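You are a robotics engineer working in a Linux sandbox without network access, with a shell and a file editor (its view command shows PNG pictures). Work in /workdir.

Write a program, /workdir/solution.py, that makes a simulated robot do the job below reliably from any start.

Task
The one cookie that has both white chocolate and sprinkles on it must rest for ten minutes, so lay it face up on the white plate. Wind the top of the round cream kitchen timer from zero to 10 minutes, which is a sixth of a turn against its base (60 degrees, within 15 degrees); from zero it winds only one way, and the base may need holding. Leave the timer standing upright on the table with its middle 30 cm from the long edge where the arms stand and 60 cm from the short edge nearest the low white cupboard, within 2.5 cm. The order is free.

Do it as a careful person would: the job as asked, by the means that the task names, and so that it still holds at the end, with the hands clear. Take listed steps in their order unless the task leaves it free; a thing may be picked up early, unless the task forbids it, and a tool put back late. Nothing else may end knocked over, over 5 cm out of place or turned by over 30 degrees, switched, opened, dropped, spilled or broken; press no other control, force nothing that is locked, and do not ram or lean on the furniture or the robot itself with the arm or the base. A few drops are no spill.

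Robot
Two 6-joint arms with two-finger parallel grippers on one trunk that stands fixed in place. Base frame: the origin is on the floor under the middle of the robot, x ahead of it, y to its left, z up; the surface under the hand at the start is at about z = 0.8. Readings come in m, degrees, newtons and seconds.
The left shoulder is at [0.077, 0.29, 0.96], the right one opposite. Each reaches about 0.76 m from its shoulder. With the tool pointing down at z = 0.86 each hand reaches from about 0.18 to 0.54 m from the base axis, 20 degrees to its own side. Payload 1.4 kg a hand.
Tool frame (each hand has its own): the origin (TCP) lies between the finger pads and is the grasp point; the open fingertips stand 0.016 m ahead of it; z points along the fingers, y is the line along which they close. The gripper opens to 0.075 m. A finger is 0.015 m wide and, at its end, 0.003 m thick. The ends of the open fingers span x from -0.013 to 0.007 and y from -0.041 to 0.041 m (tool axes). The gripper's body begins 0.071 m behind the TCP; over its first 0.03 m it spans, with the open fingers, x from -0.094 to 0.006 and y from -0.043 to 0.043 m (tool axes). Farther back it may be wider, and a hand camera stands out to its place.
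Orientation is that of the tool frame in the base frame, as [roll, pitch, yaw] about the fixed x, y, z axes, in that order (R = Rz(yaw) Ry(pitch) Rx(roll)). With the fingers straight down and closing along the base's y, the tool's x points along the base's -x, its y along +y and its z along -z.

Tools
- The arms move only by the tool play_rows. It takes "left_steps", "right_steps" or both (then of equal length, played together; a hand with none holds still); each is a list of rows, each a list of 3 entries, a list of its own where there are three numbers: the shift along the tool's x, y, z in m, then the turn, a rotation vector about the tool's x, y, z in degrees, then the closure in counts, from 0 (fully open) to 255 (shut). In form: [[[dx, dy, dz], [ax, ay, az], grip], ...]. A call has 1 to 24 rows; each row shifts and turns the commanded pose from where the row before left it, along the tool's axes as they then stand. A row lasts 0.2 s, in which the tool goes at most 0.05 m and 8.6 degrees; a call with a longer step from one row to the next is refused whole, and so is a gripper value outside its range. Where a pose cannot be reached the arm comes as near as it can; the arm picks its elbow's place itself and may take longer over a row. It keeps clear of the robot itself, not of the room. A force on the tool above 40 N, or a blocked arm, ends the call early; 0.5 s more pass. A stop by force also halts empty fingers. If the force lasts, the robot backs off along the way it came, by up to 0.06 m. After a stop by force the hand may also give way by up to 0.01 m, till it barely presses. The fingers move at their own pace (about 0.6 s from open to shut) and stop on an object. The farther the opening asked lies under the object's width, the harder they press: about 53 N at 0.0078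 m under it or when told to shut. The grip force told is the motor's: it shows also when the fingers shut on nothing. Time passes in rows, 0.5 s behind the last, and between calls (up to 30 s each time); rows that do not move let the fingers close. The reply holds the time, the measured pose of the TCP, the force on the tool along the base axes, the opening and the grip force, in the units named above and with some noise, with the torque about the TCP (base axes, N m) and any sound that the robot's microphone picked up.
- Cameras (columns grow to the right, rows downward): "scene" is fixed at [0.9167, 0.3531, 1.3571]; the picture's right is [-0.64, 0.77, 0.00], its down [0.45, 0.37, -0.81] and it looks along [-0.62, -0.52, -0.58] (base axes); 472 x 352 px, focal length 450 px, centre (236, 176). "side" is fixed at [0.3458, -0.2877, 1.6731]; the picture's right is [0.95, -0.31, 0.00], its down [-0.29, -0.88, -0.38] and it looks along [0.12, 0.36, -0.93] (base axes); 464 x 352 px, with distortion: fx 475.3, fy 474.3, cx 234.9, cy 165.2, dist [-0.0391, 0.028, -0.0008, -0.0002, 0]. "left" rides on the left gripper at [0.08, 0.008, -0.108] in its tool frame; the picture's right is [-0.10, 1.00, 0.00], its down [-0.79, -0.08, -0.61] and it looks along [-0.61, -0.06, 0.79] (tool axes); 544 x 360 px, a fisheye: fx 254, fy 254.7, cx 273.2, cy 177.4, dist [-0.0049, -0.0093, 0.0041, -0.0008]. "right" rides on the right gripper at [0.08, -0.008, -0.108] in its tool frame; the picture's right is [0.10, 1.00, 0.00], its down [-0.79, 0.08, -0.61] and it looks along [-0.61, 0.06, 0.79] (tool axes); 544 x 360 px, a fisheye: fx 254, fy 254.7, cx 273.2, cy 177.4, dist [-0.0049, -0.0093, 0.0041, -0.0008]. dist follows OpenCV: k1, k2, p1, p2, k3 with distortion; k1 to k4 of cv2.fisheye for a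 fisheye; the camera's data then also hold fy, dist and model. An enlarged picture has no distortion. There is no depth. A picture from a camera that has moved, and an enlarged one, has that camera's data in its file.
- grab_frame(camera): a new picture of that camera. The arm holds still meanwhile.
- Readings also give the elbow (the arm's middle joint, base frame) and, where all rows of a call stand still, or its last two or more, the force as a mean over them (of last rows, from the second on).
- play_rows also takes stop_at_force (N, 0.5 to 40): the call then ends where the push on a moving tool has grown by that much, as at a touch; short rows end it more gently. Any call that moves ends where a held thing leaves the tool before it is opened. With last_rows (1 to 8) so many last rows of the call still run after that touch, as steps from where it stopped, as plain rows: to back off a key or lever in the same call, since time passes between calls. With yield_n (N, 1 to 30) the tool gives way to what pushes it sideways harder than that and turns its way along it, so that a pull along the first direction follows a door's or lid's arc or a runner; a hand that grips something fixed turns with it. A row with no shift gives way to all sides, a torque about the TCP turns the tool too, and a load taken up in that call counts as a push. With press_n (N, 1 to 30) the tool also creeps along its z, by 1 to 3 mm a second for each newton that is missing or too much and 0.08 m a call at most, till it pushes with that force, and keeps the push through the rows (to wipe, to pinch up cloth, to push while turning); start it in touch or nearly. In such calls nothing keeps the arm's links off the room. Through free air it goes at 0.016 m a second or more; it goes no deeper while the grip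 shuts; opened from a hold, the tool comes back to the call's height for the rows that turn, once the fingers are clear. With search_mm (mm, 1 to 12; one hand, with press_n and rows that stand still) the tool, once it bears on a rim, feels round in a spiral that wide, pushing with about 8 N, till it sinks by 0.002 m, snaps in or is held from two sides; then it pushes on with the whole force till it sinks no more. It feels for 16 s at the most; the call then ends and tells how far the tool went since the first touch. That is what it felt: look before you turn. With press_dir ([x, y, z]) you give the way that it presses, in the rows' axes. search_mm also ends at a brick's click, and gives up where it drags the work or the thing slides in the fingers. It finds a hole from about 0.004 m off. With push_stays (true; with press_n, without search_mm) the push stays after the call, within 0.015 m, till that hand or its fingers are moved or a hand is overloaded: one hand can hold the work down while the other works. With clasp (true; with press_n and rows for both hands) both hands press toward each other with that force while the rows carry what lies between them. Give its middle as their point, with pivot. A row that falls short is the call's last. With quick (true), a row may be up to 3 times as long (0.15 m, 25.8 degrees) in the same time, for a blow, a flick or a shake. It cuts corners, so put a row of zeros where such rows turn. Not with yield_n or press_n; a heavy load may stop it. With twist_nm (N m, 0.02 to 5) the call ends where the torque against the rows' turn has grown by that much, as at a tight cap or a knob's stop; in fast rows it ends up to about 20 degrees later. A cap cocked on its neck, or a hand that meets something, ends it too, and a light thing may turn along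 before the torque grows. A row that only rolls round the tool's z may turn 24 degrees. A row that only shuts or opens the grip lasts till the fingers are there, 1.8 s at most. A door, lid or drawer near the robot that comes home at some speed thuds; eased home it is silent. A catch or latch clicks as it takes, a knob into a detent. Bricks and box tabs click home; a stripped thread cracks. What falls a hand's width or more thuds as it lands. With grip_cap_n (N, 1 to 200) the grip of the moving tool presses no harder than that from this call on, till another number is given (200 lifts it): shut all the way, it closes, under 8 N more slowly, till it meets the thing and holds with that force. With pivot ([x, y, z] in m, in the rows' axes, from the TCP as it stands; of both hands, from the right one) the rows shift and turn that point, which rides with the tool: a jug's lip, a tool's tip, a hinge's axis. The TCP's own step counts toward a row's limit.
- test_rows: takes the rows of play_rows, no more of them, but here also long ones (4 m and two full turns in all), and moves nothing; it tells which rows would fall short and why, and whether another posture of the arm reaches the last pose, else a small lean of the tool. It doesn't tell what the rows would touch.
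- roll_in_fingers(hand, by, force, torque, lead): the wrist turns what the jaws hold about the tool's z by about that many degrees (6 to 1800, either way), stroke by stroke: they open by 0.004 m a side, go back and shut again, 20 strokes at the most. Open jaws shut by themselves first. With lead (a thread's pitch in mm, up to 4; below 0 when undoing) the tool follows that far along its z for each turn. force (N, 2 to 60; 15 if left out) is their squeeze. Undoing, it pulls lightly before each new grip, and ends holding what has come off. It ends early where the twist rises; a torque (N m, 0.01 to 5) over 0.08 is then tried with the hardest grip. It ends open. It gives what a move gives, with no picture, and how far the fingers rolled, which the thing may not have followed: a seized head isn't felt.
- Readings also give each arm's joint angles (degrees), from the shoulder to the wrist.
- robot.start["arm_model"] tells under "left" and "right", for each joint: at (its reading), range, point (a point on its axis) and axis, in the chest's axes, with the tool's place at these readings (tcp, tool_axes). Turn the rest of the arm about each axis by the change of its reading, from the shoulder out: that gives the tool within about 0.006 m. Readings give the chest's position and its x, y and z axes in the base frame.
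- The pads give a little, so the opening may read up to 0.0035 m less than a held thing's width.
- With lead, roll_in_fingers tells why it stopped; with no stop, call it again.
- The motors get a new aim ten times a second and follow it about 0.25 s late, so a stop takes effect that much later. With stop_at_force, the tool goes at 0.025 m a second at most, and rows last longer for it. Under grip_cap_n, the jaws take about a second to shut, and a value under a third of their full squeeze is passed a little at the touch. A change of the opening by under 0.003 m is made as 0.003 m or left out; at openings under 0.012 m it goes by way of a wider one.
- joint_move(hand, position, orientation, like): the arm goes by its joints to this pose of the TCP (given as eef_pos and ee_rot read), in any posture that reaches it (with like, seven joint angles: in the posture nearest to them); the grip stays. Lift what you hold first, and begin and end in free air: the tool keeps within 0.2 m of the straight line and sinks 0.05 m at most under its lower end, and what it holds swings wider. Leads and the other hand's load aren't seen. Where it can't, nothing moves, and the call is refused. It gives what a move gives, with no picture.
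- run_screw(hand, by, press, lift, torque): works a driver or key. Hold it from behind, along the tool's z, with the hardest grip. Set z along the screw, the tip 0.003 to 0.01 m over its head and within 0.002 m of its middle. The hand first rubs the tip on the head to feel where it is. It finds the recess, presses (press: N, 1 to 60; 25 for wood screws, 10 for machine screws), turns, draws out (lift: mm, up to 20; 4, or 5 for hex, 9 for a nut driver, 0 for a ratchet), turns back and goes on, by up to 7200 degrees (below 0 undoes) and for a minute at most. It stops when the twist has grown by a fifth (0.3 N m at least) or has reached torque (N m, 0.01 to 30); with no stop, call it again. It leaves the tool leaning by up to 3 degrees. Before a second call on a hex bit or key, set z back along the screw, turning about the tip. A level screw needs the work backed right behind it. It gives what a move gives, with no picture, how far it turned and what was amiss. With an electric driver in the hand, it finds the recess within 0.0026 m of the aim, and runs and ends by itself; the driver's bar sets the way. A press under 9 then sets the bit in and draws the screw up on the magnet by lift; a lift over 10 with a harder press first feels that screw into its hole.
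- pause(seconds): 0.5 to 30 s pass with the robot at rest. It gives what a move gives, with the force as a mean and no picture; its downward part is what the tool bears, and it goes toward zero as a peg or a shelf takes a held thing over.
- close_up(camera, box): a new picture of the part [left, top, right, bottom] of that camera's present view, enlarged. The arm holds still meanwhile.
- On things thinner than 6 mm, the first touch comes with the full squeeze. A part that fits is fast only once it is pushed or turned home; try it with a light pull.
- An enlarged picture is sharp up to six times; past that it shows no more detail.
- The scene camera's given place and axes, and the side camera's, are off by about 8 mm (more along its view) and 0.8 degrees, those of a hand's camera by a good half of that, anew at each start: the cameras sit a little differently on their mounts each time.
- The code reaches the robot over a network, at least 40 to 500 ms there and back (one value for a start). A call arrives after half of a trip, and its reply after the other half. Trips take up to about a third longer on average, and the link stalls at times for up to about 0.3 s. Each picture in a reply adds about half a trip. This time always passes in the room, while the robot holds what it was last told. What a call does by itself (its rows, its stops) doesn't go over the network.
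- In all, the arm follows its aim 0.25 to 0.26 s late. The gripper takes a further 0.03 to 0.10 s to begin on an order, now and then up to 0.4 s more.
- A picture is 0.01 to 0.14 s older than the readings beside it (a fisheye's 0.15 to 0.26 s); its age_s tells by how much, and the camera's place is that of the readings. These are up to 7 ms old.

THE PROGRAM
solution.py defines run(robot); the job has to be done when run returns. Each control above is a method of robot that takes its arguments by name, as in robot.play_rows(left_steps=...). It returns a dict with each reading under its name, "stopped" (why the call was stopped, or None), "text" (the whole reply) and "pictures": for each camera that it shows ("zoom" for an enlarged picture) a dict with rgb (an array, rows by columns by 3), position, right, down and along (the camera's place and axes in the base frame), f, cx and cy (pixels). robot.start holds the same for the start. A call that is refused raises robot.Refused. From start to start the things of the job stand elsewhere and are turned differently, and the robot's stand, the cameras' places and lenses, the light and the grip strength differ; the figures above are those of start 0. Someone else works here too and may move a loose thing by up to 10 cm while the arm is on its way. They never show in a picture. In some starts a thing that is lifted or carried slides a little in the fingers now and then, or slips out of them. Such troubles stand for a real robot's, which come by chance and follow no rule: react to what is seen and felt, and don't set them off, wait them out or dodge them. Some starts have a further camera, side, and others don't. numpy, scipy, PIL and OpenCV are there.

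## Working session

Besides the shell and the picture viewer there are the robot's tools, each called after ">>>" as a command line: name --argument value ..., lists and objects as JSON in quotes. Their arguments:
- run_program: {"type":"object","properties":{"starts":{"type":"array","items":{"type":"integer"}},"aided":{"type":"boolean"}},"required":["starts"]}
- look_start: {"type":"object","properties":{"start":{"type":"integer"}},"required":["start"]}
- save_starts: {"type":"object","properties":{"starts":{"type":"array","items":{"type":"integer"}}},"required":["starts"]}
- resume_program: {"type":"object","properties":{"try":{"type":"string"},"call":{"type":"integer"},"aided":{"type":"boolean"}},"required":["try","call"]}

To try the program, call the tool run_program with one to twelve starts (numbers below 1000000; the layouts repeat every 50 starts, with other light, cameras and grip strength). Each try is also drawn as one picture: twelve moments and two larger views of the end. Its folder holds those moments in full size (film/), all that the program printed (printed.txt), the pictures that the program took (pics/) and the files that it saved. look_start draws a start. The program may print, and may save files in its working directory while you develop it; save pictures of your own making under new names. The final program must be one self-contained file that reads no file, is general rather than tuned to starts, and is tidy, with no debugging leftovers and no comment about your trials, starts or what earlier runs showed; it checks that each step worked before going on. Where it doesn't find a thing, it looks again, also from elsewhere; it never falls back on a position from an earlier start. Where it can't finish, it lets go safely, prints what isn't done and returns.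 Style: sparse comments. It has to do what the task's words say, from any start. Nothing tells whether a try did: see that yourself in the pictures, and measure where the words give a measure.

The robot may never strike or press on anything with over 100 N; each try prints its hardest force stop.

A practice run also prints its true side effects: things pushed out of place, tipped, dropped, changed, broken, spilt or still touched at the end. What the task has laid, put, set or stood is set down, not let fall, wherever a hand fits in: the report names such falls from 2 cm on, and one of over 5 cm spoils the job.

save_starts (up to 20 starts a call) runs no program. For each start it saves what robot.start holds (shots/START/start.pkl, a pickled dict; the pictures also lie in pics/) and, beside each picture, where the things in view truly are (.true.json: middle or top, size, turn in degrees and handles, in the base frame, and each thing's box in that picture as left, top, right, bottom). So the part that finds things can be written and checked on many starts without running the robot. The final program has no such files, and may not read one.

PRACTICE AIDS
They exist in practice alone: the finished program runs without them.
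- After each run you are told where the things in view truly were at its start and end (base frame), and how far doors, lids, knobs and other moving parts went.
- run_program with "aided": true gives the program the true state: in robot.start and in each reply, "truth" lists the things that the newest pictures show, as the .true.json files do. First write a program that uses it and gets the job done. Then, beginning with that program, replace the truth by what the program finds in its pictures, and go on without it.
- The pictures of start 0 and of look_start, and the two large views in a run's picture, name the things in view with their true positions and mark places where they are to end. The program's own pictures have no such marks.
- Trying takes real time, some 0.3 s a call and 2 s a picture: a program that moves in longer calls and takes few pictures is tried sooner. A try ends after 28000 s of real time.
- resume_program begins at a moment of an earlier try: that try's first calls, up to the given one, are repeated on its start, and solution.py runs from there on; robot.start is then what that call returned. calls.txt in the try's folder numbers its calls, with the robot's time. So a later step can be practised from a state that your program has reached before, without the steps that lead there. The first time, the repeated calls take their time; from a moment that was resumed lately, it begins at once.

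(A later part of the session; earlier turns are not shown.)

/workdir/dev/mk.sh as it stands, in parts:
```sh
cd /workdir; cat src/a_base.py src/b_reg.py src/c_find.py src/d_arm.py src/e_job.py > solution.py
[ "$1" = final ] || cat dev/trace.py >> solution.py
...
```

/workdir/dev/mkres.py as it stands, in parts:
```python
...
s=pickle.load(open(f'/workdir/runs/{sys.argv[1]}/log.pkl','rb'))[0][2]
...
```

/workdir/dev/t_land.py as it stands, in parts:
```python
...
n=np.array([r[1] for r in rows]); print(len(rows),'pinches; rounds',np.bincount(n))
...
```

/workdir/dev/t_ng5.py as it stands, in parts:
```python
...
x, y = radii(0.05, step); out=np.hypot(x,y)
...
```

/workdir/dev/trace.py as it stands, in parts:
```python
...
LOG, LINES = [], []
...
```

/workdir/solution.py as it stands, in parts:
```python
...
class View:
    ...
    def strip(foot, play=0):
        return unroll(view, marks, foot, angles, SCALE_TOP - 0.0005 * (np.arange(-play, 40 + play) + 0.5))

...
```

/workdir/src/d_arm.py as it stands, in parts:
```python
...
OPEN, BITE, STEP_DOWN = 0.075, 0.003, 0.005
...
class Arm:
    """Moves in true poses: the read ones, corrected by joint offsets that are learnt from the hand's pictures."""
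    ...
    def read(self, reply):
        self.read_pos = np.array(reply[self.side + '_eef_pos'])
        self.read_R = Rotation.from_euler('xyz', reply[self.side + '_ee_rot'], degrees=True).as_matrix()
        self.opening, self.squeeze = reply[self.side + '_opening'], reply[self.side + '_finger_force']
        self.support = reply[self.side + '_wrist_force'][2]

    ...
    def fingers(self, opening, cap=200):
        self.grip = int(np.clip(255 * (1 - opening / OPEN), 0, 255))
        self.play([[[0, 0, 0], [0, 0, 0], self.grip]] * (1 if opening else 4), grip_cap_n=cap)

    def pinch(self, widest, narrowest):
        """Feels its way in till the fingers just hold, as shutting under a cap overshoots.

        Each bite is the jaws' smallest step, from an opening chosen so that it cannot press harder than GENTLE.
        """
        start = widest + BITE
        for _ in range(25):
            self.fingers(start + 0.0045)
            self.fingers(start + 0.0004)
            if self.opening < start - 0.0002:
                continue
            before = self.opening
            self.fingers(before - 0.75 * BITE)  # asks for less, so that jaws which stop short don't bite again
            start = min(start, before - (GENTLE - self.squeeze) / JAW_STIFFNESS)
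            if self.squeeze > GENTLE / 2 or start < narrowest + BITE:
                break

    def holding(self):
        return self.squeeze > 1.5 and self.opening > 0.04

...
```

```bash
cd /workdir && python - <<'EOF'
p='src/d_arm.py'; s=open(p).read()
old='''        start = widest + BITE
        for _ in range(25):
            self.fingers(start + 0.0045)
            self.fingers(start + 0.0004)
            if self.opening < start - 0.0002:
                continue
            before = self.opening
'''
new='''        start, lead = widest + BITE, 0.0004
        for _ in range(25):
            self.fingers(start + 0.0045)
            self.fingers(start + lead)
            before = self.opening
            if not -0.0002 <= before - start <= 0.001:
                lead += math.copysign(0.0003, start - before)
            if before < start - 0.0002:
                continue
'''
assert old in s
open(p,'w').write(s.replace(old,new))
EOF
cat dev/mk.sh dev/mkres.py; cut -c1-160 dev/res.py | head -30; sed -n 103,108p runs/089_start1023/calls.txt | cut -c1-200
```

```text
cd /workdir; cat src/a_base.py src/b_reg.py src/c_find.py src/d_arm.py src/e_job.py > solution.py
[ "$1" = final ] || cat dev/trace.py >> solution.py
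for f in "$@"; do [ -f "dev/$f.py" ] && cat "dev/$f.py" >> solution.py; done
python -c "import ast;ast.parse(open('/workdir/solution.py').read())"
import pickle,sys
s=pickle.load(open(f'/workdir/runs/{sys.argv[1]}/log.pkl','rb'))[0][2]
open('/workdir/dev/res.py','w').write(f'''
_MODEL = {s["arm_model"]!r}
_run2 = run
def run(robot):
    if 'left_eef_pos' not in robot.start: robot.start.update(robot.pause(seconds=0.5))
    robot.start.setdefault('arm_model', _MODEL); robot.start.setdefault('chest position', {list(s["chest position"])!r})
    _run2(robot)
''')

_MODEL = {'left': {'at': [13.09, 8.96, 0.0, 92.26, 79.2, 90.44, 13.04], 'range': [[-148.0, 173.0], [-88.0, 118.0], [0.0, 0.0], [2.0, 175.0], [-88.0, 88.0], [2.0
_run2 = run
def run(robot):
    if 'left_eef_pos' not in robot.start: robot.start.update(robot.pause(seconds=0.5))
    robot.start.setdefault('arm_model', _MODEL); robot.start.setdefault('chest position', [-0.0, 0.0002, 0.9601])
    _run2(robot)
103 201.0 s play_rows
104 202.2 s play_rows
105 203.4 s play_rows
106 204.4 s play_rows
107 205.4 s play_rows
108 206.7 s play_rows
```

```bash
cd /workdir && python dev/mkres.py 089_start1023 && cat > dev/pin.py <<'EOF'

def _run(robot):
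    arm = Arm(robot, 'right')
    arm.pinch(0.058, 0.047)
    print('holding', arm.holding(), arm.opening, arm.squeeze)
    print([(round(r['right_opening'] * 1000, 1), r['right_finger_force']) for _, _, r in LOG[1:]])
EOF
sh dev/mk.sh res pin
```

```text
(no output)
```

>>> resume_program --try "089_start1023" --call 105

```text
start 1023: the program ran to its end; ended at 231 s after 24 calls; force stops 0; side effects: dipped cookie is still touched; picture: runs/090_start1023/film.png
truly, at the start (base frame, m): sprinkled dipped cookie middle [0.495, -0.137, 0.804], turned 52.0 degrees; side plate middle [0.653, -0.106, 0.81], turned -96.0 degrees; dial middle [0.493, 0.106, 0.848], turned to 0.0 degrees (shut 0.0, open 355.0); kitchen timer middle [0.493, 0.106, 0.817], turned -76.0 degrees; pine work table top [0.77, 0.35, 0.8], turned -90.0 degrees; bent silver twist tie middle [0.427, -0.287, 0.801]; pen middle [0.6, -0.4, 0.805], turned -2.0 degrees; cream gift card middle [0.58, -0.325, 0.8], turned -4.0 degrees; pink twist tie middle [0.58, -0.257, 0.801]; small steel spoon middle [0.656, 0.224, 0.805], turned -102.0 degrees; gold twist tie middle [0.58, -0.236, 0.801]; small glass bowl of sprinkles middle [0.613, 0.377, 0.815], turned -90.0 degrees; near right dipped cookie middle [0.665, 0.31, 0.804], turned -90.0 degrees
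truly, at the end (base frame, m): sprinkled dipped cookie middle [0.495, -0.136, 0.804], turned 53.0 degrees; side plate middle [0.653, -0.106, 0.81], turned -96.0 degrees; dial middle [0.532, 0.169, 0.848], turned to -0.0 degrees (shut 0.0, open 355.0); kitchen timer middle [0.532, 0.169, 0.817], turned -64.0 degrees; pine work table top [0.77, 0.35, 0.8], turned -90.0 degrees; gold twist tie middle [0.58, -0.236, 0.801]; pink twist tie middle [0.58, -0.257, 0.801]; bent silver twist tie middle [0.427, -0.287, 0.801]; cream gift card middle [0.58, -0.325, 0.8], turned -4.0 degrees; pen middle [0.6, -0.4, 0.805], turned -2.0 degrees; pink gift card middle [0.77, -0.305, 0.8], turned -86.0 degrees; box lid middle [0.825, -0.13, 0.832], turned -94.0 degrees; standing clear gift bag middle [0.805, 0.02, 0.85]; small steel spoon middle [0.656, 0.224, 0.805], turned -102.0 degrees; small glass bowl of sprinkles middle [0.613, 0.377, 0.815], turned -90.0 degrees
truly, parts that move: dial turns from 0 (shut) to 355 (open) degrees: 0 at the start, 0 to 0.1 on the way, -0 at the end
holding True 0.0539 3.2
[(66.1, 0.0), (61.9, 0.1), (59.2, 0.4), (65.1, 0.0), (60.9, 0.0), (58.1, 0.2), (64.0, 0.1), (59.8, 0.1), (57.0, 0.0), (63.0, 0.1), (59.2, 0.1), (56.0, 0.0), (63.0, 0.1), (59.2, 0.0), (56.0, 0.0), (63.0, 0.0), (58.1, 0.1), (54.9, 0.1), (61.9, 0.2), (57.0, 0.1), (54.2, 1.6), (61.2, 0.2), (56.3, 0.2), (53.9, 3.2)]
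```

```bash
cd /workdir && sh dev/mk.sh && tail -n 3 solution.py | cut -c1-100
```

```text
    finally:
        open('trace.txt', 'w').write('\n'.join(LINES) + '\n')
        pickle.dump(LOG, open('log.pkl', 'wb')); pickle.dump({k: v.__dict__ for k, v in VIEWS.values
```

>>> run_program --starts '[1028,1030,1031,1032,1033,1034,1035,1036,1037,1038,1039,1014]'

```text
start 1028: the program ran to its end; ended at 336 s after 179 calls; force stops 0; side effects: none; picture: runs/091_start1028/film.png
truly, at the start (base frame, m): sprinkled dipped cookie middle [0.403, 0.0, 0.804], turned -17.0 degrees; side plate middle [0.632, -0.102, 0.81], turned -79.0 degrees; dial middle [0.486, -0.016, 0.848], turned to 0.0 degrees (shut 0.0, open 355.0); kitchen timer middle [0.486, -0.016, 0.817], turned 174.0 degrees; pine work table top [0.77, 0.35, 0.8], turned -90.0 degrees; bent silver twist tie middle [0.427, -0.287, 0.801]; small steel spoon middle [0.656, 0.224, 0.805], turned -102.0 degrees; gold twist tie middle [0.58, -0.236, 0.801]; small glass bowl of sprinkles middle [0.613, 0.377, 0.815], turned -90.0 degrees; pink twist tie middle [0.58, -0.257, 0.801]; near right dipped cookie middle [0.665, 0.31, 0.804], turned -90.0 degrees
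truly, at the end (base frame, m): sprinkled dipped cookie middle [0.635, -0.106, 0.81], turned -29.0 degrees; side plate middle [0.632, -0.102, 0.81], turned -80.0 degrees; dial middle [0.534, 0.166, 0.848], turned to 62.9 degrees (shut 0.0, open 355.0); kitchen timer middle [0.534, 0.166, 0.817], turned -145.0 degrees; pine work table top [0.77, 0.35, 0.8], turned -90.0 degrees; bent silver twist tie middle [0.427, -0.287, 0.801]; cream gift card middle [0.58, -0.325, 0.8], turned -4.0 degrees; pen middle [0.6, -0.4, 0.805], turned -2.0 degrees; small glass bowl of sprinkles middle [0.613, 0.377, 0.815], turned -90.0 degrees; pink twist tie middle [0.58, -0.257, 0.801]; gold twist tie middle [0.58, -0.236, 0.801]
truly, parts that move: dial turns from 0 (shut) to 355 (open) degrees: 0 at the start, 0 to 65.1 on the way, 62.9 at the end
Done.

start 1030: the program ran to its end; ended at 345 s after 171 calls; force stops 0; side effects: none; picture: runs/091_start1030/film.png
truly, at the start (base frame, m): sprinkled dipped cookie middle [0.42, -0.071, 0.804], turned 32.0 degrees; side plate middle [0.579, -0.065, 0.81], turned 76.0 degrees; dial middle [0.436, 0.1, 0.848], turned to 0.0 degrees (shut 0.0, open 355.0); kitchen timer middle [0.436, 0.1, 0.817], turned 138.0 degrees; pine work table top [0.72, 0.4, 0.8], turned -90.0 degrees; bent silver twist tie middle [0.377, -0.237, 0.801]; pen middle [0.55, -0.35, 0.805], turned -2.0 degrees; cream gift card middle [0.53, -0.275, 0.8], turned -4.0 degrees; pink twist tie middle [0.53, -0.207, 0.801]; small steel spoon middle [0.606, 0.274, 0.805], turned -102.0 degrees; gold twist tie middle [0.53, -0.186, 0.801]; small glass bowl of sprinkles middle [0.563, 0.427, 0.815], turned -90.0 degrees; near right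 dipped cookie middle [0.615, 0.36, 0.804], turned -90.0 degrees; sheet of baking paper middle [0.62, 0.394, 0.8], its own corners [[0.477, 0.473, 0.8], [0.478, 0.314, 0.8], [0.763, 0.315, 0.8], [0.762, 0.474, 0.8]], 100% lying open
truly, at the end (base frame, m): sprinkled dipped cookie middle [0.581, -0.057, 0.81], turned 24.0 degrees; side plate middle [0.579, -0.065, 0.81], turned 76.0 degrees; dial middle [0.478, 0.215, 0.848], turned to 62.5 degrees (shut 0.0, open 355.0); kitchen timer middle [0.478, 0.215, 0.817], turned -156.0 degrees; pine work table top [0.72, 0.4, 0.8], turned -90.0 degrees; bent silver twist tie middle [0.377, -0.237, 0.801]; pen middle [0.55, -0.35, 0.805], turned -2.0 degrees; cream gift card middle [0.53, -0.275, 0.8], turned -4.0 degrees; small glass bowl of sprinkles middle [0.563, 0.427, 0.815], turned -90.0 degrees; pink twist tie middle [0.53, -0.207, 0.801]; gold twist tie middle [0.53, -0.186, 0.801]; near right dipped cookie middle [0.615, 0.36, 0.804], turned -90.0 degrees; small steel spoon middle [0.606, 0.274, 0.805], turned -102.0 degrees; sheet of baking paper middle [0.62, 0.394, 0.8], its own corners [[0.477, 0.473, 0.8], [0.478, 0.314, 0.8], [0.763, 0.315, 0.8], [0.762, 0.474, 0.8]], 100% lying open
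truly, parts that move: dial turns from 0 (shut) to 355 (open) degrees: 0 at the start, 0 to 64.9 on the way, 62.5 at the end
Done.

start 1031: the program ran to its end; ended at 367 s after 178 calls; force stops 0; side effects: none; picture: runs/091_start1031/film.png
truly, at the start (base frame, m): sprinkled dipped cookie middle [0.413, -0.057, 0.804], turned -124.0 degrees; side plate middle [0.582, -0.076, 0.81], turned -178.0 degrees; dial middle [0.439, 0.031, 0.848], turned to 0.0 degrees (shut 0.0, open 355.0); kitchen timer middle [0.439, 0.031, 0.817], turned 170.0 degrees; pine work table top [0.72, 0.35, 0.8], turned -90.0 degrees; bent silver twist tie middle [0.377, -0.287, 0.801]; pen middle [0.55, -0.4, 0.805], turned -2.0 degrees; cream gift card middle [0.53, -0.325, 0.8], turned -4.0 degrees; pink twist tie middle [0.53, -0.256, 0.801]; gold twist tie middle [0.53, -0.236, 0.801]; small steel spoon middle [0.606, 0.224, 0.805], turned -102.0 degrees
truly, at the end (base frame, m): sprinkled dipped cookie middle [0.58, -0.077, 0.81], turned -135.0 degrees; side plate middle [0.582, -0.076, 0.81], turned -177.0 degrees; dial middle [0.479, 0.166, 0.848], turned to 63.0 degrees (shut 0.0, open 355.0); kitchen timer middle [0.479, 0.166, 0.817], turned -151.0 degrees; pine work table top [0.72, 0.35, 0.8], turned -90.0 degrees; bent silver twist tie middle [0.377, -0.287, 0.801]; cream gift card middle [0.53, -0.325, 0.8], turned -4.0 degrees; pen middle [0.55, -0.4, 0.805], turned -2.0 degrees; small glass bowl of sprinkles middle [0.563, 0.377, 0.815], turned -90.0 degrees; pink twist tie middle [0.53, -0.256, 0.801]; gold twist tie middle [0.53, -0.236, 0.801]; stirring spoon middle [0.475, 0.68, 0.807], turned -82.0 degrees; near right dipped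 cookie middle [0.615, 0.31, 0.804], turned -90.0 degrees; sheet of baking paper middle [0.62, 0.344, 0.8], its own corners [[0.477, 0.424, 0.8], [0.478, 0.265, 0.8], [0.763, 0.265, 0.8], [0.762, 0.424, 0.8]], 100% lying open
truly, parts that move: dial turns from 0 (shut) to 355 (open) degrees: 0 at the start, 0 to 65.4 on the way, 63 at the end
Done.

start 1032: the program ran to its end; ended at 332 s after 183 calls; force stops 0; side effects: none; picture: runs/091_start1032/film.png
truly, at the start (base frame, m): sprinkled dipped cookie middle [0.365, -0.072, 0.804], turned 39.0 degrees; side plate middle [0.639, -0.064, 0.81], turned -99.0 degrees; dial middle [0.526, 0.095, 0.848], turned to 0.0 degrees (shut 0.0, open 355.0); kitchen timer middle [0.526, 0.095, 0.817], turned 14.0 degrees; pine work table top [0.77, 0.35, 0.8], turned -90.0 degrees; bent silver twist tie middle [0.427, -0.287, 0.801]; small steel spoon middle [0.656, 0.224, 0.805], turned -102.0 degrees; small glass bowl of sprinkles middle [0.613, 0.377, 0.815], turned -90.0 degrees; pen middle [0.6, -0.4, 0.805], turned -2.0 degrees; cream gift card middle [0.58, -0.325, 0.8], turned -4.0 degrees; near right dipped cookie middle [0.665, 0.31, 0.804], turned -90.0 degrees; sheet of baking paper middle [0.67, 0.344, 0.8], its own corners [[0.527, 0.424, 0.8], [0.528, 0.265, 0.8], [0.813, 0.265, 0.8], [0.812, 0.424, 0.8]], 100% lying open; pink twist tie middle [0.58, -0.256, 0.801]; gold twist tie middle [0.58, -0.236, 0.801]; far right dipped cookie middle [0.73, 0.301, 0.804], turned -90.0 degrees
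truly, at the end (base frame, m): sprinkled dipped cookie middle [0.648, -0.067, 0.81], turned 34.0 degrees; side plate middle [0.639, -0.064, 0.81], turned -99.0 degrees; dial middle [0.53, 0.167, 0.848], turned to 62.1 degrees (shut 0.0, open 355.0); kitchen timer middle [0.53, 0.167, 0.817], turned -48.0 degrees; pine work table top [0.77, 0.35, 0.8], turned -90.0 degrees; bent silver twist tie middle [0.427, -0.287, 0.801]; cream gift card middle [0.58, -0.325, 0.8], turned -4.0 degrees; pen middle [0.6, -0.4, 0.805], turned -2.0 degrees; pink twist tie middle [0.58, -0.256, 0.801]; small glass bowl of sprinkles middle [0.613, 0.377, 0.815], turned -90.0 degrees; gold twist tie middle [0.58, -0.236, 0.801]
truly, parts that move: dial turns from 0 (shut) to 355 (open) degrees: 0 at the start, 0 to 64.7 on the way, 62.1 at the end
Done.

start 1033: the program ran to its end; ended at 410 s after 190 calls; force stops 0; side effects: none; picture: runs/091_start1033/film.png
truly, at the start (base frame, m): sprinkled dipped cookie middle [0.353, -0.083, 0.804], turned -52.0 degrees; side plate middle [0.607, -0.074, 0.81], turned -165.0 degrees; dial middle [0.555, 0.085, 0.848], turned to 0.0 degrees (shut 0.0, open 355.0); kitchen timer middle [0.555, 0.085, 0.817], turned 63.0 degrees; pine work table top [0.77, 0.4, 0.8], turned -90.0 degrees; bent silver twist tie middle [0.427, -0.237, 0.801]; gold twist tie middle [0.58, -0.186, 0.801]; pink twist tie middle [0.58, -0.206, 0.801]; cream gift card middle [0.58, -0.275, 0.8], turned -4.0 degrees; small steel spoon middle [0.656, 0.274, 0.805], turned -102.0 degrees
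truly, at the end (base frame, m): sprinkled dipped cookie middle [0.615, -0.07, 0.81], turned -66.0 degrees; side plate middle [0.607, -0.074, 0.81], turned -165.0 degrees; dial middle [0.529, 0.221, 0.848], turned to 61.6 degrees (shut 0.0, open 355.0); kitchen timer middle [0.529, 0.221, 0.817], turned -23.0 degrees; pine work table top [0.77, 0.4, 0.8], turned -90.0 degrees; bent silver twist tie middle [0.427, -0.237, 0.801]; cream gift card middle [0.58, -0.275, 0.8], turned -4.0 degrees; pen middle [0.6, -0.35, 0.805], turned -2.0 degrees; small glass bowl of sprinkles middle [0.613, 0.427, 0.815], turned -90.0 degrees; pink twist tie middle [0.58, -0.206, 0.801]; gold twist tie middle [0.58, -0.186, 0.801]
truly, parts that move: dial turns from 0 (shut) to 355 (open) degrees: 0 at the start, 0 to 64.7 on the way, 61.6 at the end; peg jaw turns from 0 (shut) to 14 (open) degrees: -0 at the start, -0 to -0 on the way, -0 at the end
Done.

start 1034: the program ran to its end; ended at 344 s after 180 calls; force stops 0; side effects: none; picture: runs/091_start1034/film.png
truly, at the start (base frame, m): sprinkled dipped cookie middle [0.449, -0.095, 0.804], turned 75.0 degrees; side plate middle [0.644, -0.111, 0.81], turned 98.0 degrees; dial middle [0.659, 0.091, 0.848], turned to 0.0 degrees (shut 0.0, open 355.0); kitchen timer middle [0.659, 0.091, 0.817], turned 34.0 degrees; pine work table top [0.77, 0.35, 0.8], turned -90.0 degrees; bent silver twist tie middle [0.427, -0.287, 0.801]; pen middle [0.6, -0.4, 0.805], turned -2.0 degrees; cream gift card middle [0.58, -0.325, 0.8], turned -4.0 degrees; pink twist tie middle [0.58, -0.256, 0.801]; small steel spoon middle [0.656, 0.224, 0.805], turned -102.0 degrees; gold twist tie middle [0.58,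 -0.236, 0.801]; small glass bowl of sprinkles middle [0.613, 0.377, 0.815], turned -90.0 degrees; near right dipped cookie middle [0.665, 0.31, 0.804], turned -90.0 degrees
truly, at the end (base frame, m): sprinkled dipped cookie middle [0.644, -0.112, 0.81], turned 66.0 degrees; side plate middle [0.644, -0.111, 0.81], turned 98.0 degrees; dial middle [0.534, 0.172, 0.848], turned to 61.8 degrees (shut 0.0, open 355.0); kitchen timer middle [0.534, 0.172, 0.817], turned -32.0 degrees; pine work table top [0.77, 0.35, 0.8], turned -90.0 degrees; bent silver twist tie middle [0.427, -0.287, 0.801]; cream gift card middle [0.58, -0.325, 0.8], turned -4.0 degrees; pen middle [0.6, -0.4, 0.805], turned -2.0 degrees; pink twist tie middle [0.58, -0.256, 0.801]; small glass bowl of sprinkles middle [0.613, 0.377, 0.815], turned -90.0 degrees; gold twist tie middle [0.58, -0.236, 0.801]
truly, parts that move: dial turns from 0 (shut) to 355 (open) degrees: 0 at the start, 0 to 64.6 on the way, 61.8 at the end; peg jaw turns from 0 (shut) to 14 (open) degrees: -0 at the start, -0 to -0 on the way, -0 at the end
Done.

start 1035: the program ran to its end; ended at 350 s after 173 calls; force stops 0; side effects: none; picture: runs/091_start1035/film.png
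truly, at the start (base frame, m): sprinkled dipped cookie middle [0.396, -0.161, 0.804], turned 112.0 degrees; side plate middle [0.557, -0.13, 0.81], turned 75.0 degrees; dial middle [0.436, 0.063, 0.848], turned to 0.0 degrees (shut 0.0, open 355.0); kitchen timer middle [0.436, 0.063, 0.817], turned 157.0 degrees; pine work table top [0.72, 0.3, 0.8], turned -90.0 degrees; bent silver twist tie middle [0.377, -0.337, 0.801]; gold twist tie middle [0.53, -0.286, 0.801]; pink twist tie middle [0.53, -0.307, 0.801]; cream gift card middle [0.53, -0.375, 0.8], turned -4.0 degrees; small steel spoon middle [0.606, 0.174, 0.805], turned -102.0 degrees; pen middle [0.55, -0.45, 0.805], turned -2.0 degrees; small glass bowl of sprinkles middle [0.563, 0.327, 0.815], turned -90.0 degrees; near right dipped cookie middle [0.615, 0.26, 0.804], turned -90.0 degrees; sheet of baking paper middle [0.62, 0.294, 0.8], its own corners [[0.477, 0.373, 0.8], [0.478, 0.214, 0.8], [0.763, 0.215, 0.8], [0.762, 0.374, 0.8]], 100% lying open; far right dipped cookie middle [0.68, 0.251, 0.804], turned -90.0 degrees; pink gift card middle [0.72, -0.355, 0.8], turned -86.0 degrees
truly, at the end (base frame, m): sprinkled dipped cookie middle [0.555, -0.126, 0.81], turned 108.0 degrees; side plate middle [0.557, -0.13, 0.81], turned 75.0 degrees; dial middle [0.48, 0.12, 0.848], turned to 62.0 degrees (shut 0.0, open 355.0); kitchen timer middle [0.48, 0.12, 0.817], turned -165.0 degrees; pine work table top [0.72, 0.3, 0.8], turned -90.0 degrees; bent silver twist tie middle [0.377, -0.337, 0.801]; cream gift card middle [0.53, -0.375, 0.8], turned -4.0 degrees; pink twist tie middle [0.53, -0.307, 0.801]; gold twist tie middle [0.53, -0.286, 0.801]; pen middle [0.55, -0.45, 0.805], turned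 -2.0 degrees; small glass bowl of sprinkles middle [0.563, 0.327, 0.815], turned -90.0 degrees; stirring spoon middle [0.475, 0.63, 0.807], turned -82.0 degrees; sheet of baking paper middle [0.62, 0.294, 0.8], its own corners [[0.477, 0.373, 0.8], [0.478, 0.214, 0.8], [0.763, 0.215, 0.8], [0.762, 0.374, 0.8]], 100% lying open; near right dipped cookie middle [0.615, 0.26, 0.804], turned -90.0 degrees
truly, parts that move: dial turns from 0 (shut) to 355 (open) degrees: 0 at the start, 0 to 64.4 on the way, 62 at the end
Done.

start 1036: the program ran to its end; ended at 366 s after 205 calls; force stops 0; side effects: none; picture: runs/091_start1036/film.png
truly, at the start (base frame, m): sprinkled dipped cookie middle [0.315, -0.122, 0.804], turned 103.0 degrees; side plate middle [0.61, -0.062, 0.81], turned -96.0 degrees; dial middle [0.439, 0.013, 0.848], turned to 0.0 degrees (shut 0.0, open 355.0); kitchen timer middle [0.439, 0.013, 0.817], turned -130.0 degrees; pine work table top [0.72, 0.35, 0.8], turned -90.0 degrees; bent silver twist tie middle [0.377, -0.287, 0.801]; gold twist tie middle [0.53, -0.236, 0.801]; pink twist tie middle [0.53, -0.256, 0.801]; small steel spoon middle [0.606, 0.224, 0.805], turned -102.0 degrees; cream gift card middle [0.53, -0.325, 0.8], turned -4.0 degrees; small glass bowl of sprinkles middle [0.563, 0.377, 0.815], turned -90.0 degrees; near right dipped cookie middle [0.615, 0.31, 0.804], turned -90.0 degrees; sheet of baking paper middle [0.62, 0.344, 0.8], its own corners [[0.477, 0.424, 0.8], [0.478, 0.265, 0.8], [0.763, 0.265, 0.8], [0.762, 0.424, 0.8]], 100% lying open
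truly, at the end (base frame, m): sprinkled dipped cookie middle [0.614, -0.057, 0.81], turned 100.0 degrees; side plate middle [0.61, -0.062, 0.81], turned -96.0 degrees; dial middle [0.481, 0.169, 0.848], turned to 61.9 degrees (shut 0.0, open 355.0); kitchen timer middle [0.481, 0.169, 0.817], turned -111.0 degrees; pine work table top [0.72, 0.35, 0.8], turned -90.0 degrees; bent silver twist tie middle [0.377, -0.287, 0.801]; cream gift card middle [0.53, -0.325, 0.8], turned -4.0 degrees; pen middle [0.55, -0.4, 0.805], turned -2.0 degrees; pink twist tie middle [0.53, -0.256, 0.801]; gold twist tie middle [0.53, -0.236, 0.801]; small glass bowl of sprinkles middle [0.563, 0.377, 0.815], turned -90.0 degrees; stirring spoon middle [0.475, 0.68, 0.807], turned -82.0 degrees; near right dipped cookie middle [0.615, 0.31, 0.804], turned -90.0 degrees; sheet of baking paper middle [0.62, 0.344, 0.8], its own corners [[0.477, 0.424, 0.8], [0.478, 0.265, 0.8], [0.763, 0.265, 0.8], [0.762, 0.424, 0.8]], 100% lying open
truly, parts that move: dial turns from 0 (shut) to 355 (open) degrees: 0 at the start, 0 to 64.1 on the way, 61.9 at the end; peg jaw turns from 0 (shut) to 14 (open) degrees: -0 at the start, -0 to -0 on the way, -0 at the end
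Done.

start 1037: the program ran to its end; ended at 333 s after 178 calls; force stops 0; side effects: none; picture: runs/091_start1037/film.png
truly, at the start (base frame, m): sprinkled dipped cookie middle [0.39, 0.012, 0.804], turned -166.0 degrees; side plate middle [0.594, -0.085, 0.81], turned 92.0 degrees; dial middle [0.584, 0.126, 0.848], turned to 0.0 degrees (shut 0.0, open 355.0); kitchen timer middle [0.584, 0.126, 0.817], turned 83.0 degrees; pine work table top [0.77, 0.35, 0.8], turned -90.0 degrees; bent silver twist tie middle [0.427, -0.287, 0.801]; gold twist tie middle [0.58, -0.236, 0.801]; pink twist tie middle [0.58, -0.256, 0.801]; small steel spoon middle [0.656, 0.224, 0.805], turned -102.0 degrees; small glass bowl of sprinkles middle [0.613, 0.377, 0.815], turned -90.0 degrees; cream gift card middle [0.58, -0.325, 0.8], turned -4.0 degrees; near right dipped cookie middle [0.665, 0.31, 0.804], turned -90.0 degrees
truly, at the end (base frame, m): sprinkled dipped cookie middle [0.594, -0.075, 0.81], turned 180.0 degrees; side plate middle [0.594, -0.085, 0.81], turned 92.0 degrees; dial middle [0.529, 0.167, 0.848], turned to 61.9 degrees (shut 0.0, open 355.0); kitchen timer middle [0.529, 0.167, 0.817], turned -174.0 degrees; pine work table top [0.77, 0.35, 0.8], turned -90.0 degrees; bent silver twist tie middle [0.427, -0.287, 0.801]; cream gift card middle [0.58, -0.325, 0.8], turned -4.0 degrees; pen middle [0.6, -0.4, 0.805], turned -2.0 degrees; pink twist tie middle [0.58, -0.256, 0.801]; gold twist tie middle [0.58, -0.236, 0.801]; small glass bowl of sprinkles middle [0.613, 0.377, 0.815], turned -90.0 degrees; stirring spoon middle [0.525, 0.68, 0.807], turned -82.0 degrees
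truly, parts that move: dial turns from 0 (shut) to 355 (open) degrees: 0 at the start, 0 to 64.3 on the way, 61.9 at the end
Done.

start 1038: the program ran to its end; ended at 409 s after 199 calls; force stops 0; side effects: none; picture: runs/091_start1038/film.png
truly, at the start (base frame, m): sprinkled dipped cookie middle [0.427, -0.117, 0.804], turned -24.0 degrees; side plate middle [0.68, -0.131, 0.81], turned -10.0 degrees; dial middle [0.568, 0.06, 0.848], turned to 0.0 degrees (shut 0.0, open 355.0); kitchen timer middle [0.568, 0.06, 0.817], turned 23.0 degrees; pine work table top [0.82, 0.35, 0.8], turned -90.0 degrees; bent silver twist tie middle [0.477, -0.287, 0.801]; pen middle [0.65, -0.4, 0.805], turned -2.0 degrees; cream gift card middle [0.63, -0.325, 0.8], turned -4.0 degrees
truly, at the end (base frame, m): sprinkled dipped cookie middle [0.681, -0.13, 0.81], turned -35.0 degrees; side plate middle [0.68, -0.131, 0.81], turned -10.0 degrees; dial middle [0.585, 0.174, 0.848], turned to 61.3 degrees (shut 0.0, open 355.0); kitchen timer middle [0.585, 0.174, 0.817], turned -26.0 degrees; pine work table top [0.82, 0.35, 0.8], turned -90.0 degrees; bent silver twist tie middle [0.477, -0.287, 0.801]
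truly, parts that move: dial turns from 0 (shut) to 355 (open) degrees: 0 at the start, 0 to 64 on the way, 61.3 at the end; peg jaw turns from 0 (shut) to 14 (open) degrees: -0 at the start, -0 to -0 on the way, -0 at the end
Looking again: the timer is no longer where it was.
Done.

start 1039: the program ran to its end; ended at 332 s after 186 calls; force stops 0; side effects: none; picture: runs/091_start1039/film.png
truly, at the start (base frame, m): sprinkled dipped cookie middle [0.545, -0.157, 0.804], turned -97.0 degrees; side plate middle [0.68, -0.14, 0.81], turned -90.0 degrees; dial middle [0.604, 0.017, 0.848], turned to 0.0 degrees (shut 0.0, open 355.0); kitchen timer middle [0.604, 0.017, 0.817], turned 84.0 degrees; pine work table top [0.82, 0.35, 0.8], turned -90.0 degrees; bent silver twist tie middle [0.477, -0.287, 0.801]
truly, at the end (base frame, m): sprinkled dipped cookie middle [0.684, -0.136, 0.81], turned -98.0 degrees; side plate middle [0.68, -0.14, 0.81], turned -90.0 degrees; dial middle [0.575, 0.164, 0.848], turned to 62.2 degrees (shut 0.0, open 355.0); kitchen timer middle [0.575, 0.164, 0.817], turned 176.0 degrees; pine work table top [0.82, 0.35, 0.8], turned -90.0 degrees; bent silver twist tie middle [0.477, -0.287, 0.801]
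truly, parts that move: dial turns from 0 (shut) to 355 (open) degrees: 0 at the start, 0 to 64.5 on the way, 62.2 at the end; peg jaw turns from 0 (shut) to 14 (open) degrees: -0 at the start, -0 to -0 on the way, -0 at the end; peg jaw turns from 0 (shut) to 14 (open) degrees: -0 at the start, -0 to -0 on the way, -0 at the end; peg jaw turns from 0 (shut) to 14 (open) degrees: -0 at the start, -0 to -0 on the way, -0 at the end
Done.

start 1014: the program ran to its end; ended at 344 s after 190 calls; force stops 0; side effects: none; picture: runs/091_start1014/film.png
truly, at the start (base frame, m): sprinkled dipped cookie middle [0.421, 0.056, 0.804], turned 59.0 degrees; side plate middle [0.605, 0.003, 0.81], turned 86.0 degrees; dial middle [0.726, 0.143, 0.848], turned to 0.0 degrees (shut 0.0, open 355.0); kitchen timer middle [0.726, 0.143, 0.817], turned 8.0 degrees; pine work table top [0.82, 0.4, 0.8], turned -90.0 degrees; bent silver twist tie middle [0.477, -0.237, 0.801]; gold twist tie middle [0.63, -0.186, 0.801]; pink twist tie middle [0.63, -0.207, 0.801]
truly, at the end (base frame, m): sprinkled dipped cookie middle [0.605, 0.006, 0.81], turned 52.0 degrees; side plate middle [0.605, 0.003, 0.81], turned 86.0 degrees; dial middle [0.588, 0.227, 0.848], turned to 60.3 degrees (shut 0.0, open 355.0); kitchen timer middle [0.588, 0.227, 0.817], turned -38.0 degrees; pine work table top [0.82, 0.4, 0.8], turned -90.0 degrees; bent silver twist tie middle [0.477, -0.237, 0.801]
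truly, parts that move: dial turns from 0 (shut) to 355 (open) degrees: 0 at the start, 0 to 62.7 on the way, 60.3 at the end
Done.
```

```bash
cd /workdir && sed -i "s#^for p in sorted(glob.glob('runs/08.*#for p in sorted(glob.glob('runs/091*/trace.txt')):#" dev/t_land.py && python dev/t_land.py; sh dev/mk.sh final; python - <<'EOF'
import ast,re,collections
src=open('/workdir/solution.py').read()
t=ast.parse(src)
names=collections.Counter(re.findall(r'[A-Za-z_]\w*',src))
defs=[n.name for n in ast.walk(t) if isinstance(n,(ast.FunctionDef,ast.ClassDef))]
defs+=[x.id for n in ast.walk(t) if isinstance(n,ast.Assign) for tg in n.targets for x in ast.walk(tg) if isinstance(x,ast.Name)]
defs+=[x.attr for n in ast.walk(t) if isinstance(n,ast.Assign) for tg in n.targets for x in ast.walk(tg) if isinstance(x,ast.Attribute)]
print('used once:',sorted({d for d in defs if names[d]<2}))
print('max line',max(map(len,src.split('\n'))),'lines',src.count('\n'))
print([l.strip() for l in src.split('\n') if re.search(r'open\(|pickle|truth|imwrite|trace',l)])
print([l.strip()[:90] for l in src.split('\n') if 'print(' in l and 'scale_print' not in l])
print(sum('#' in l for l in src.split('\n')),'comment lines')
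EOF
cp solution.py solution_final_candidate.bak; md5sum solution.py
```

```text
12 pinches; rounds [0 0 0 0 1 1 3 4 1 2]
landing-asked [-0.61 -0.54 -0.39 -0.26  0.02  0.53  0.62]
max force [2.6   2.95  3.55  4.1   4.445 4.5  ]
per pinch mean [-0.37 -0.35 -0.24 -0.17 -0.07  0.08  0.11] std [0.13 0.29 0.32 0.35 0.4 ]
used once: []
max line 119 lines 1263
[]
["print(f'The {name} was not found.')", "print(f'Cannot {step} now: {reason}.')", "print(f'Looking again: {setback}.')", "print(f'A call was refused: {refusal}')", 'print(f\'Not done: {", ".join(job.todo)}.\' if job.todo else \'Done.\')']
19 comment lines
31035e56c6ac6be623687c4f347dc820  solution.py
```

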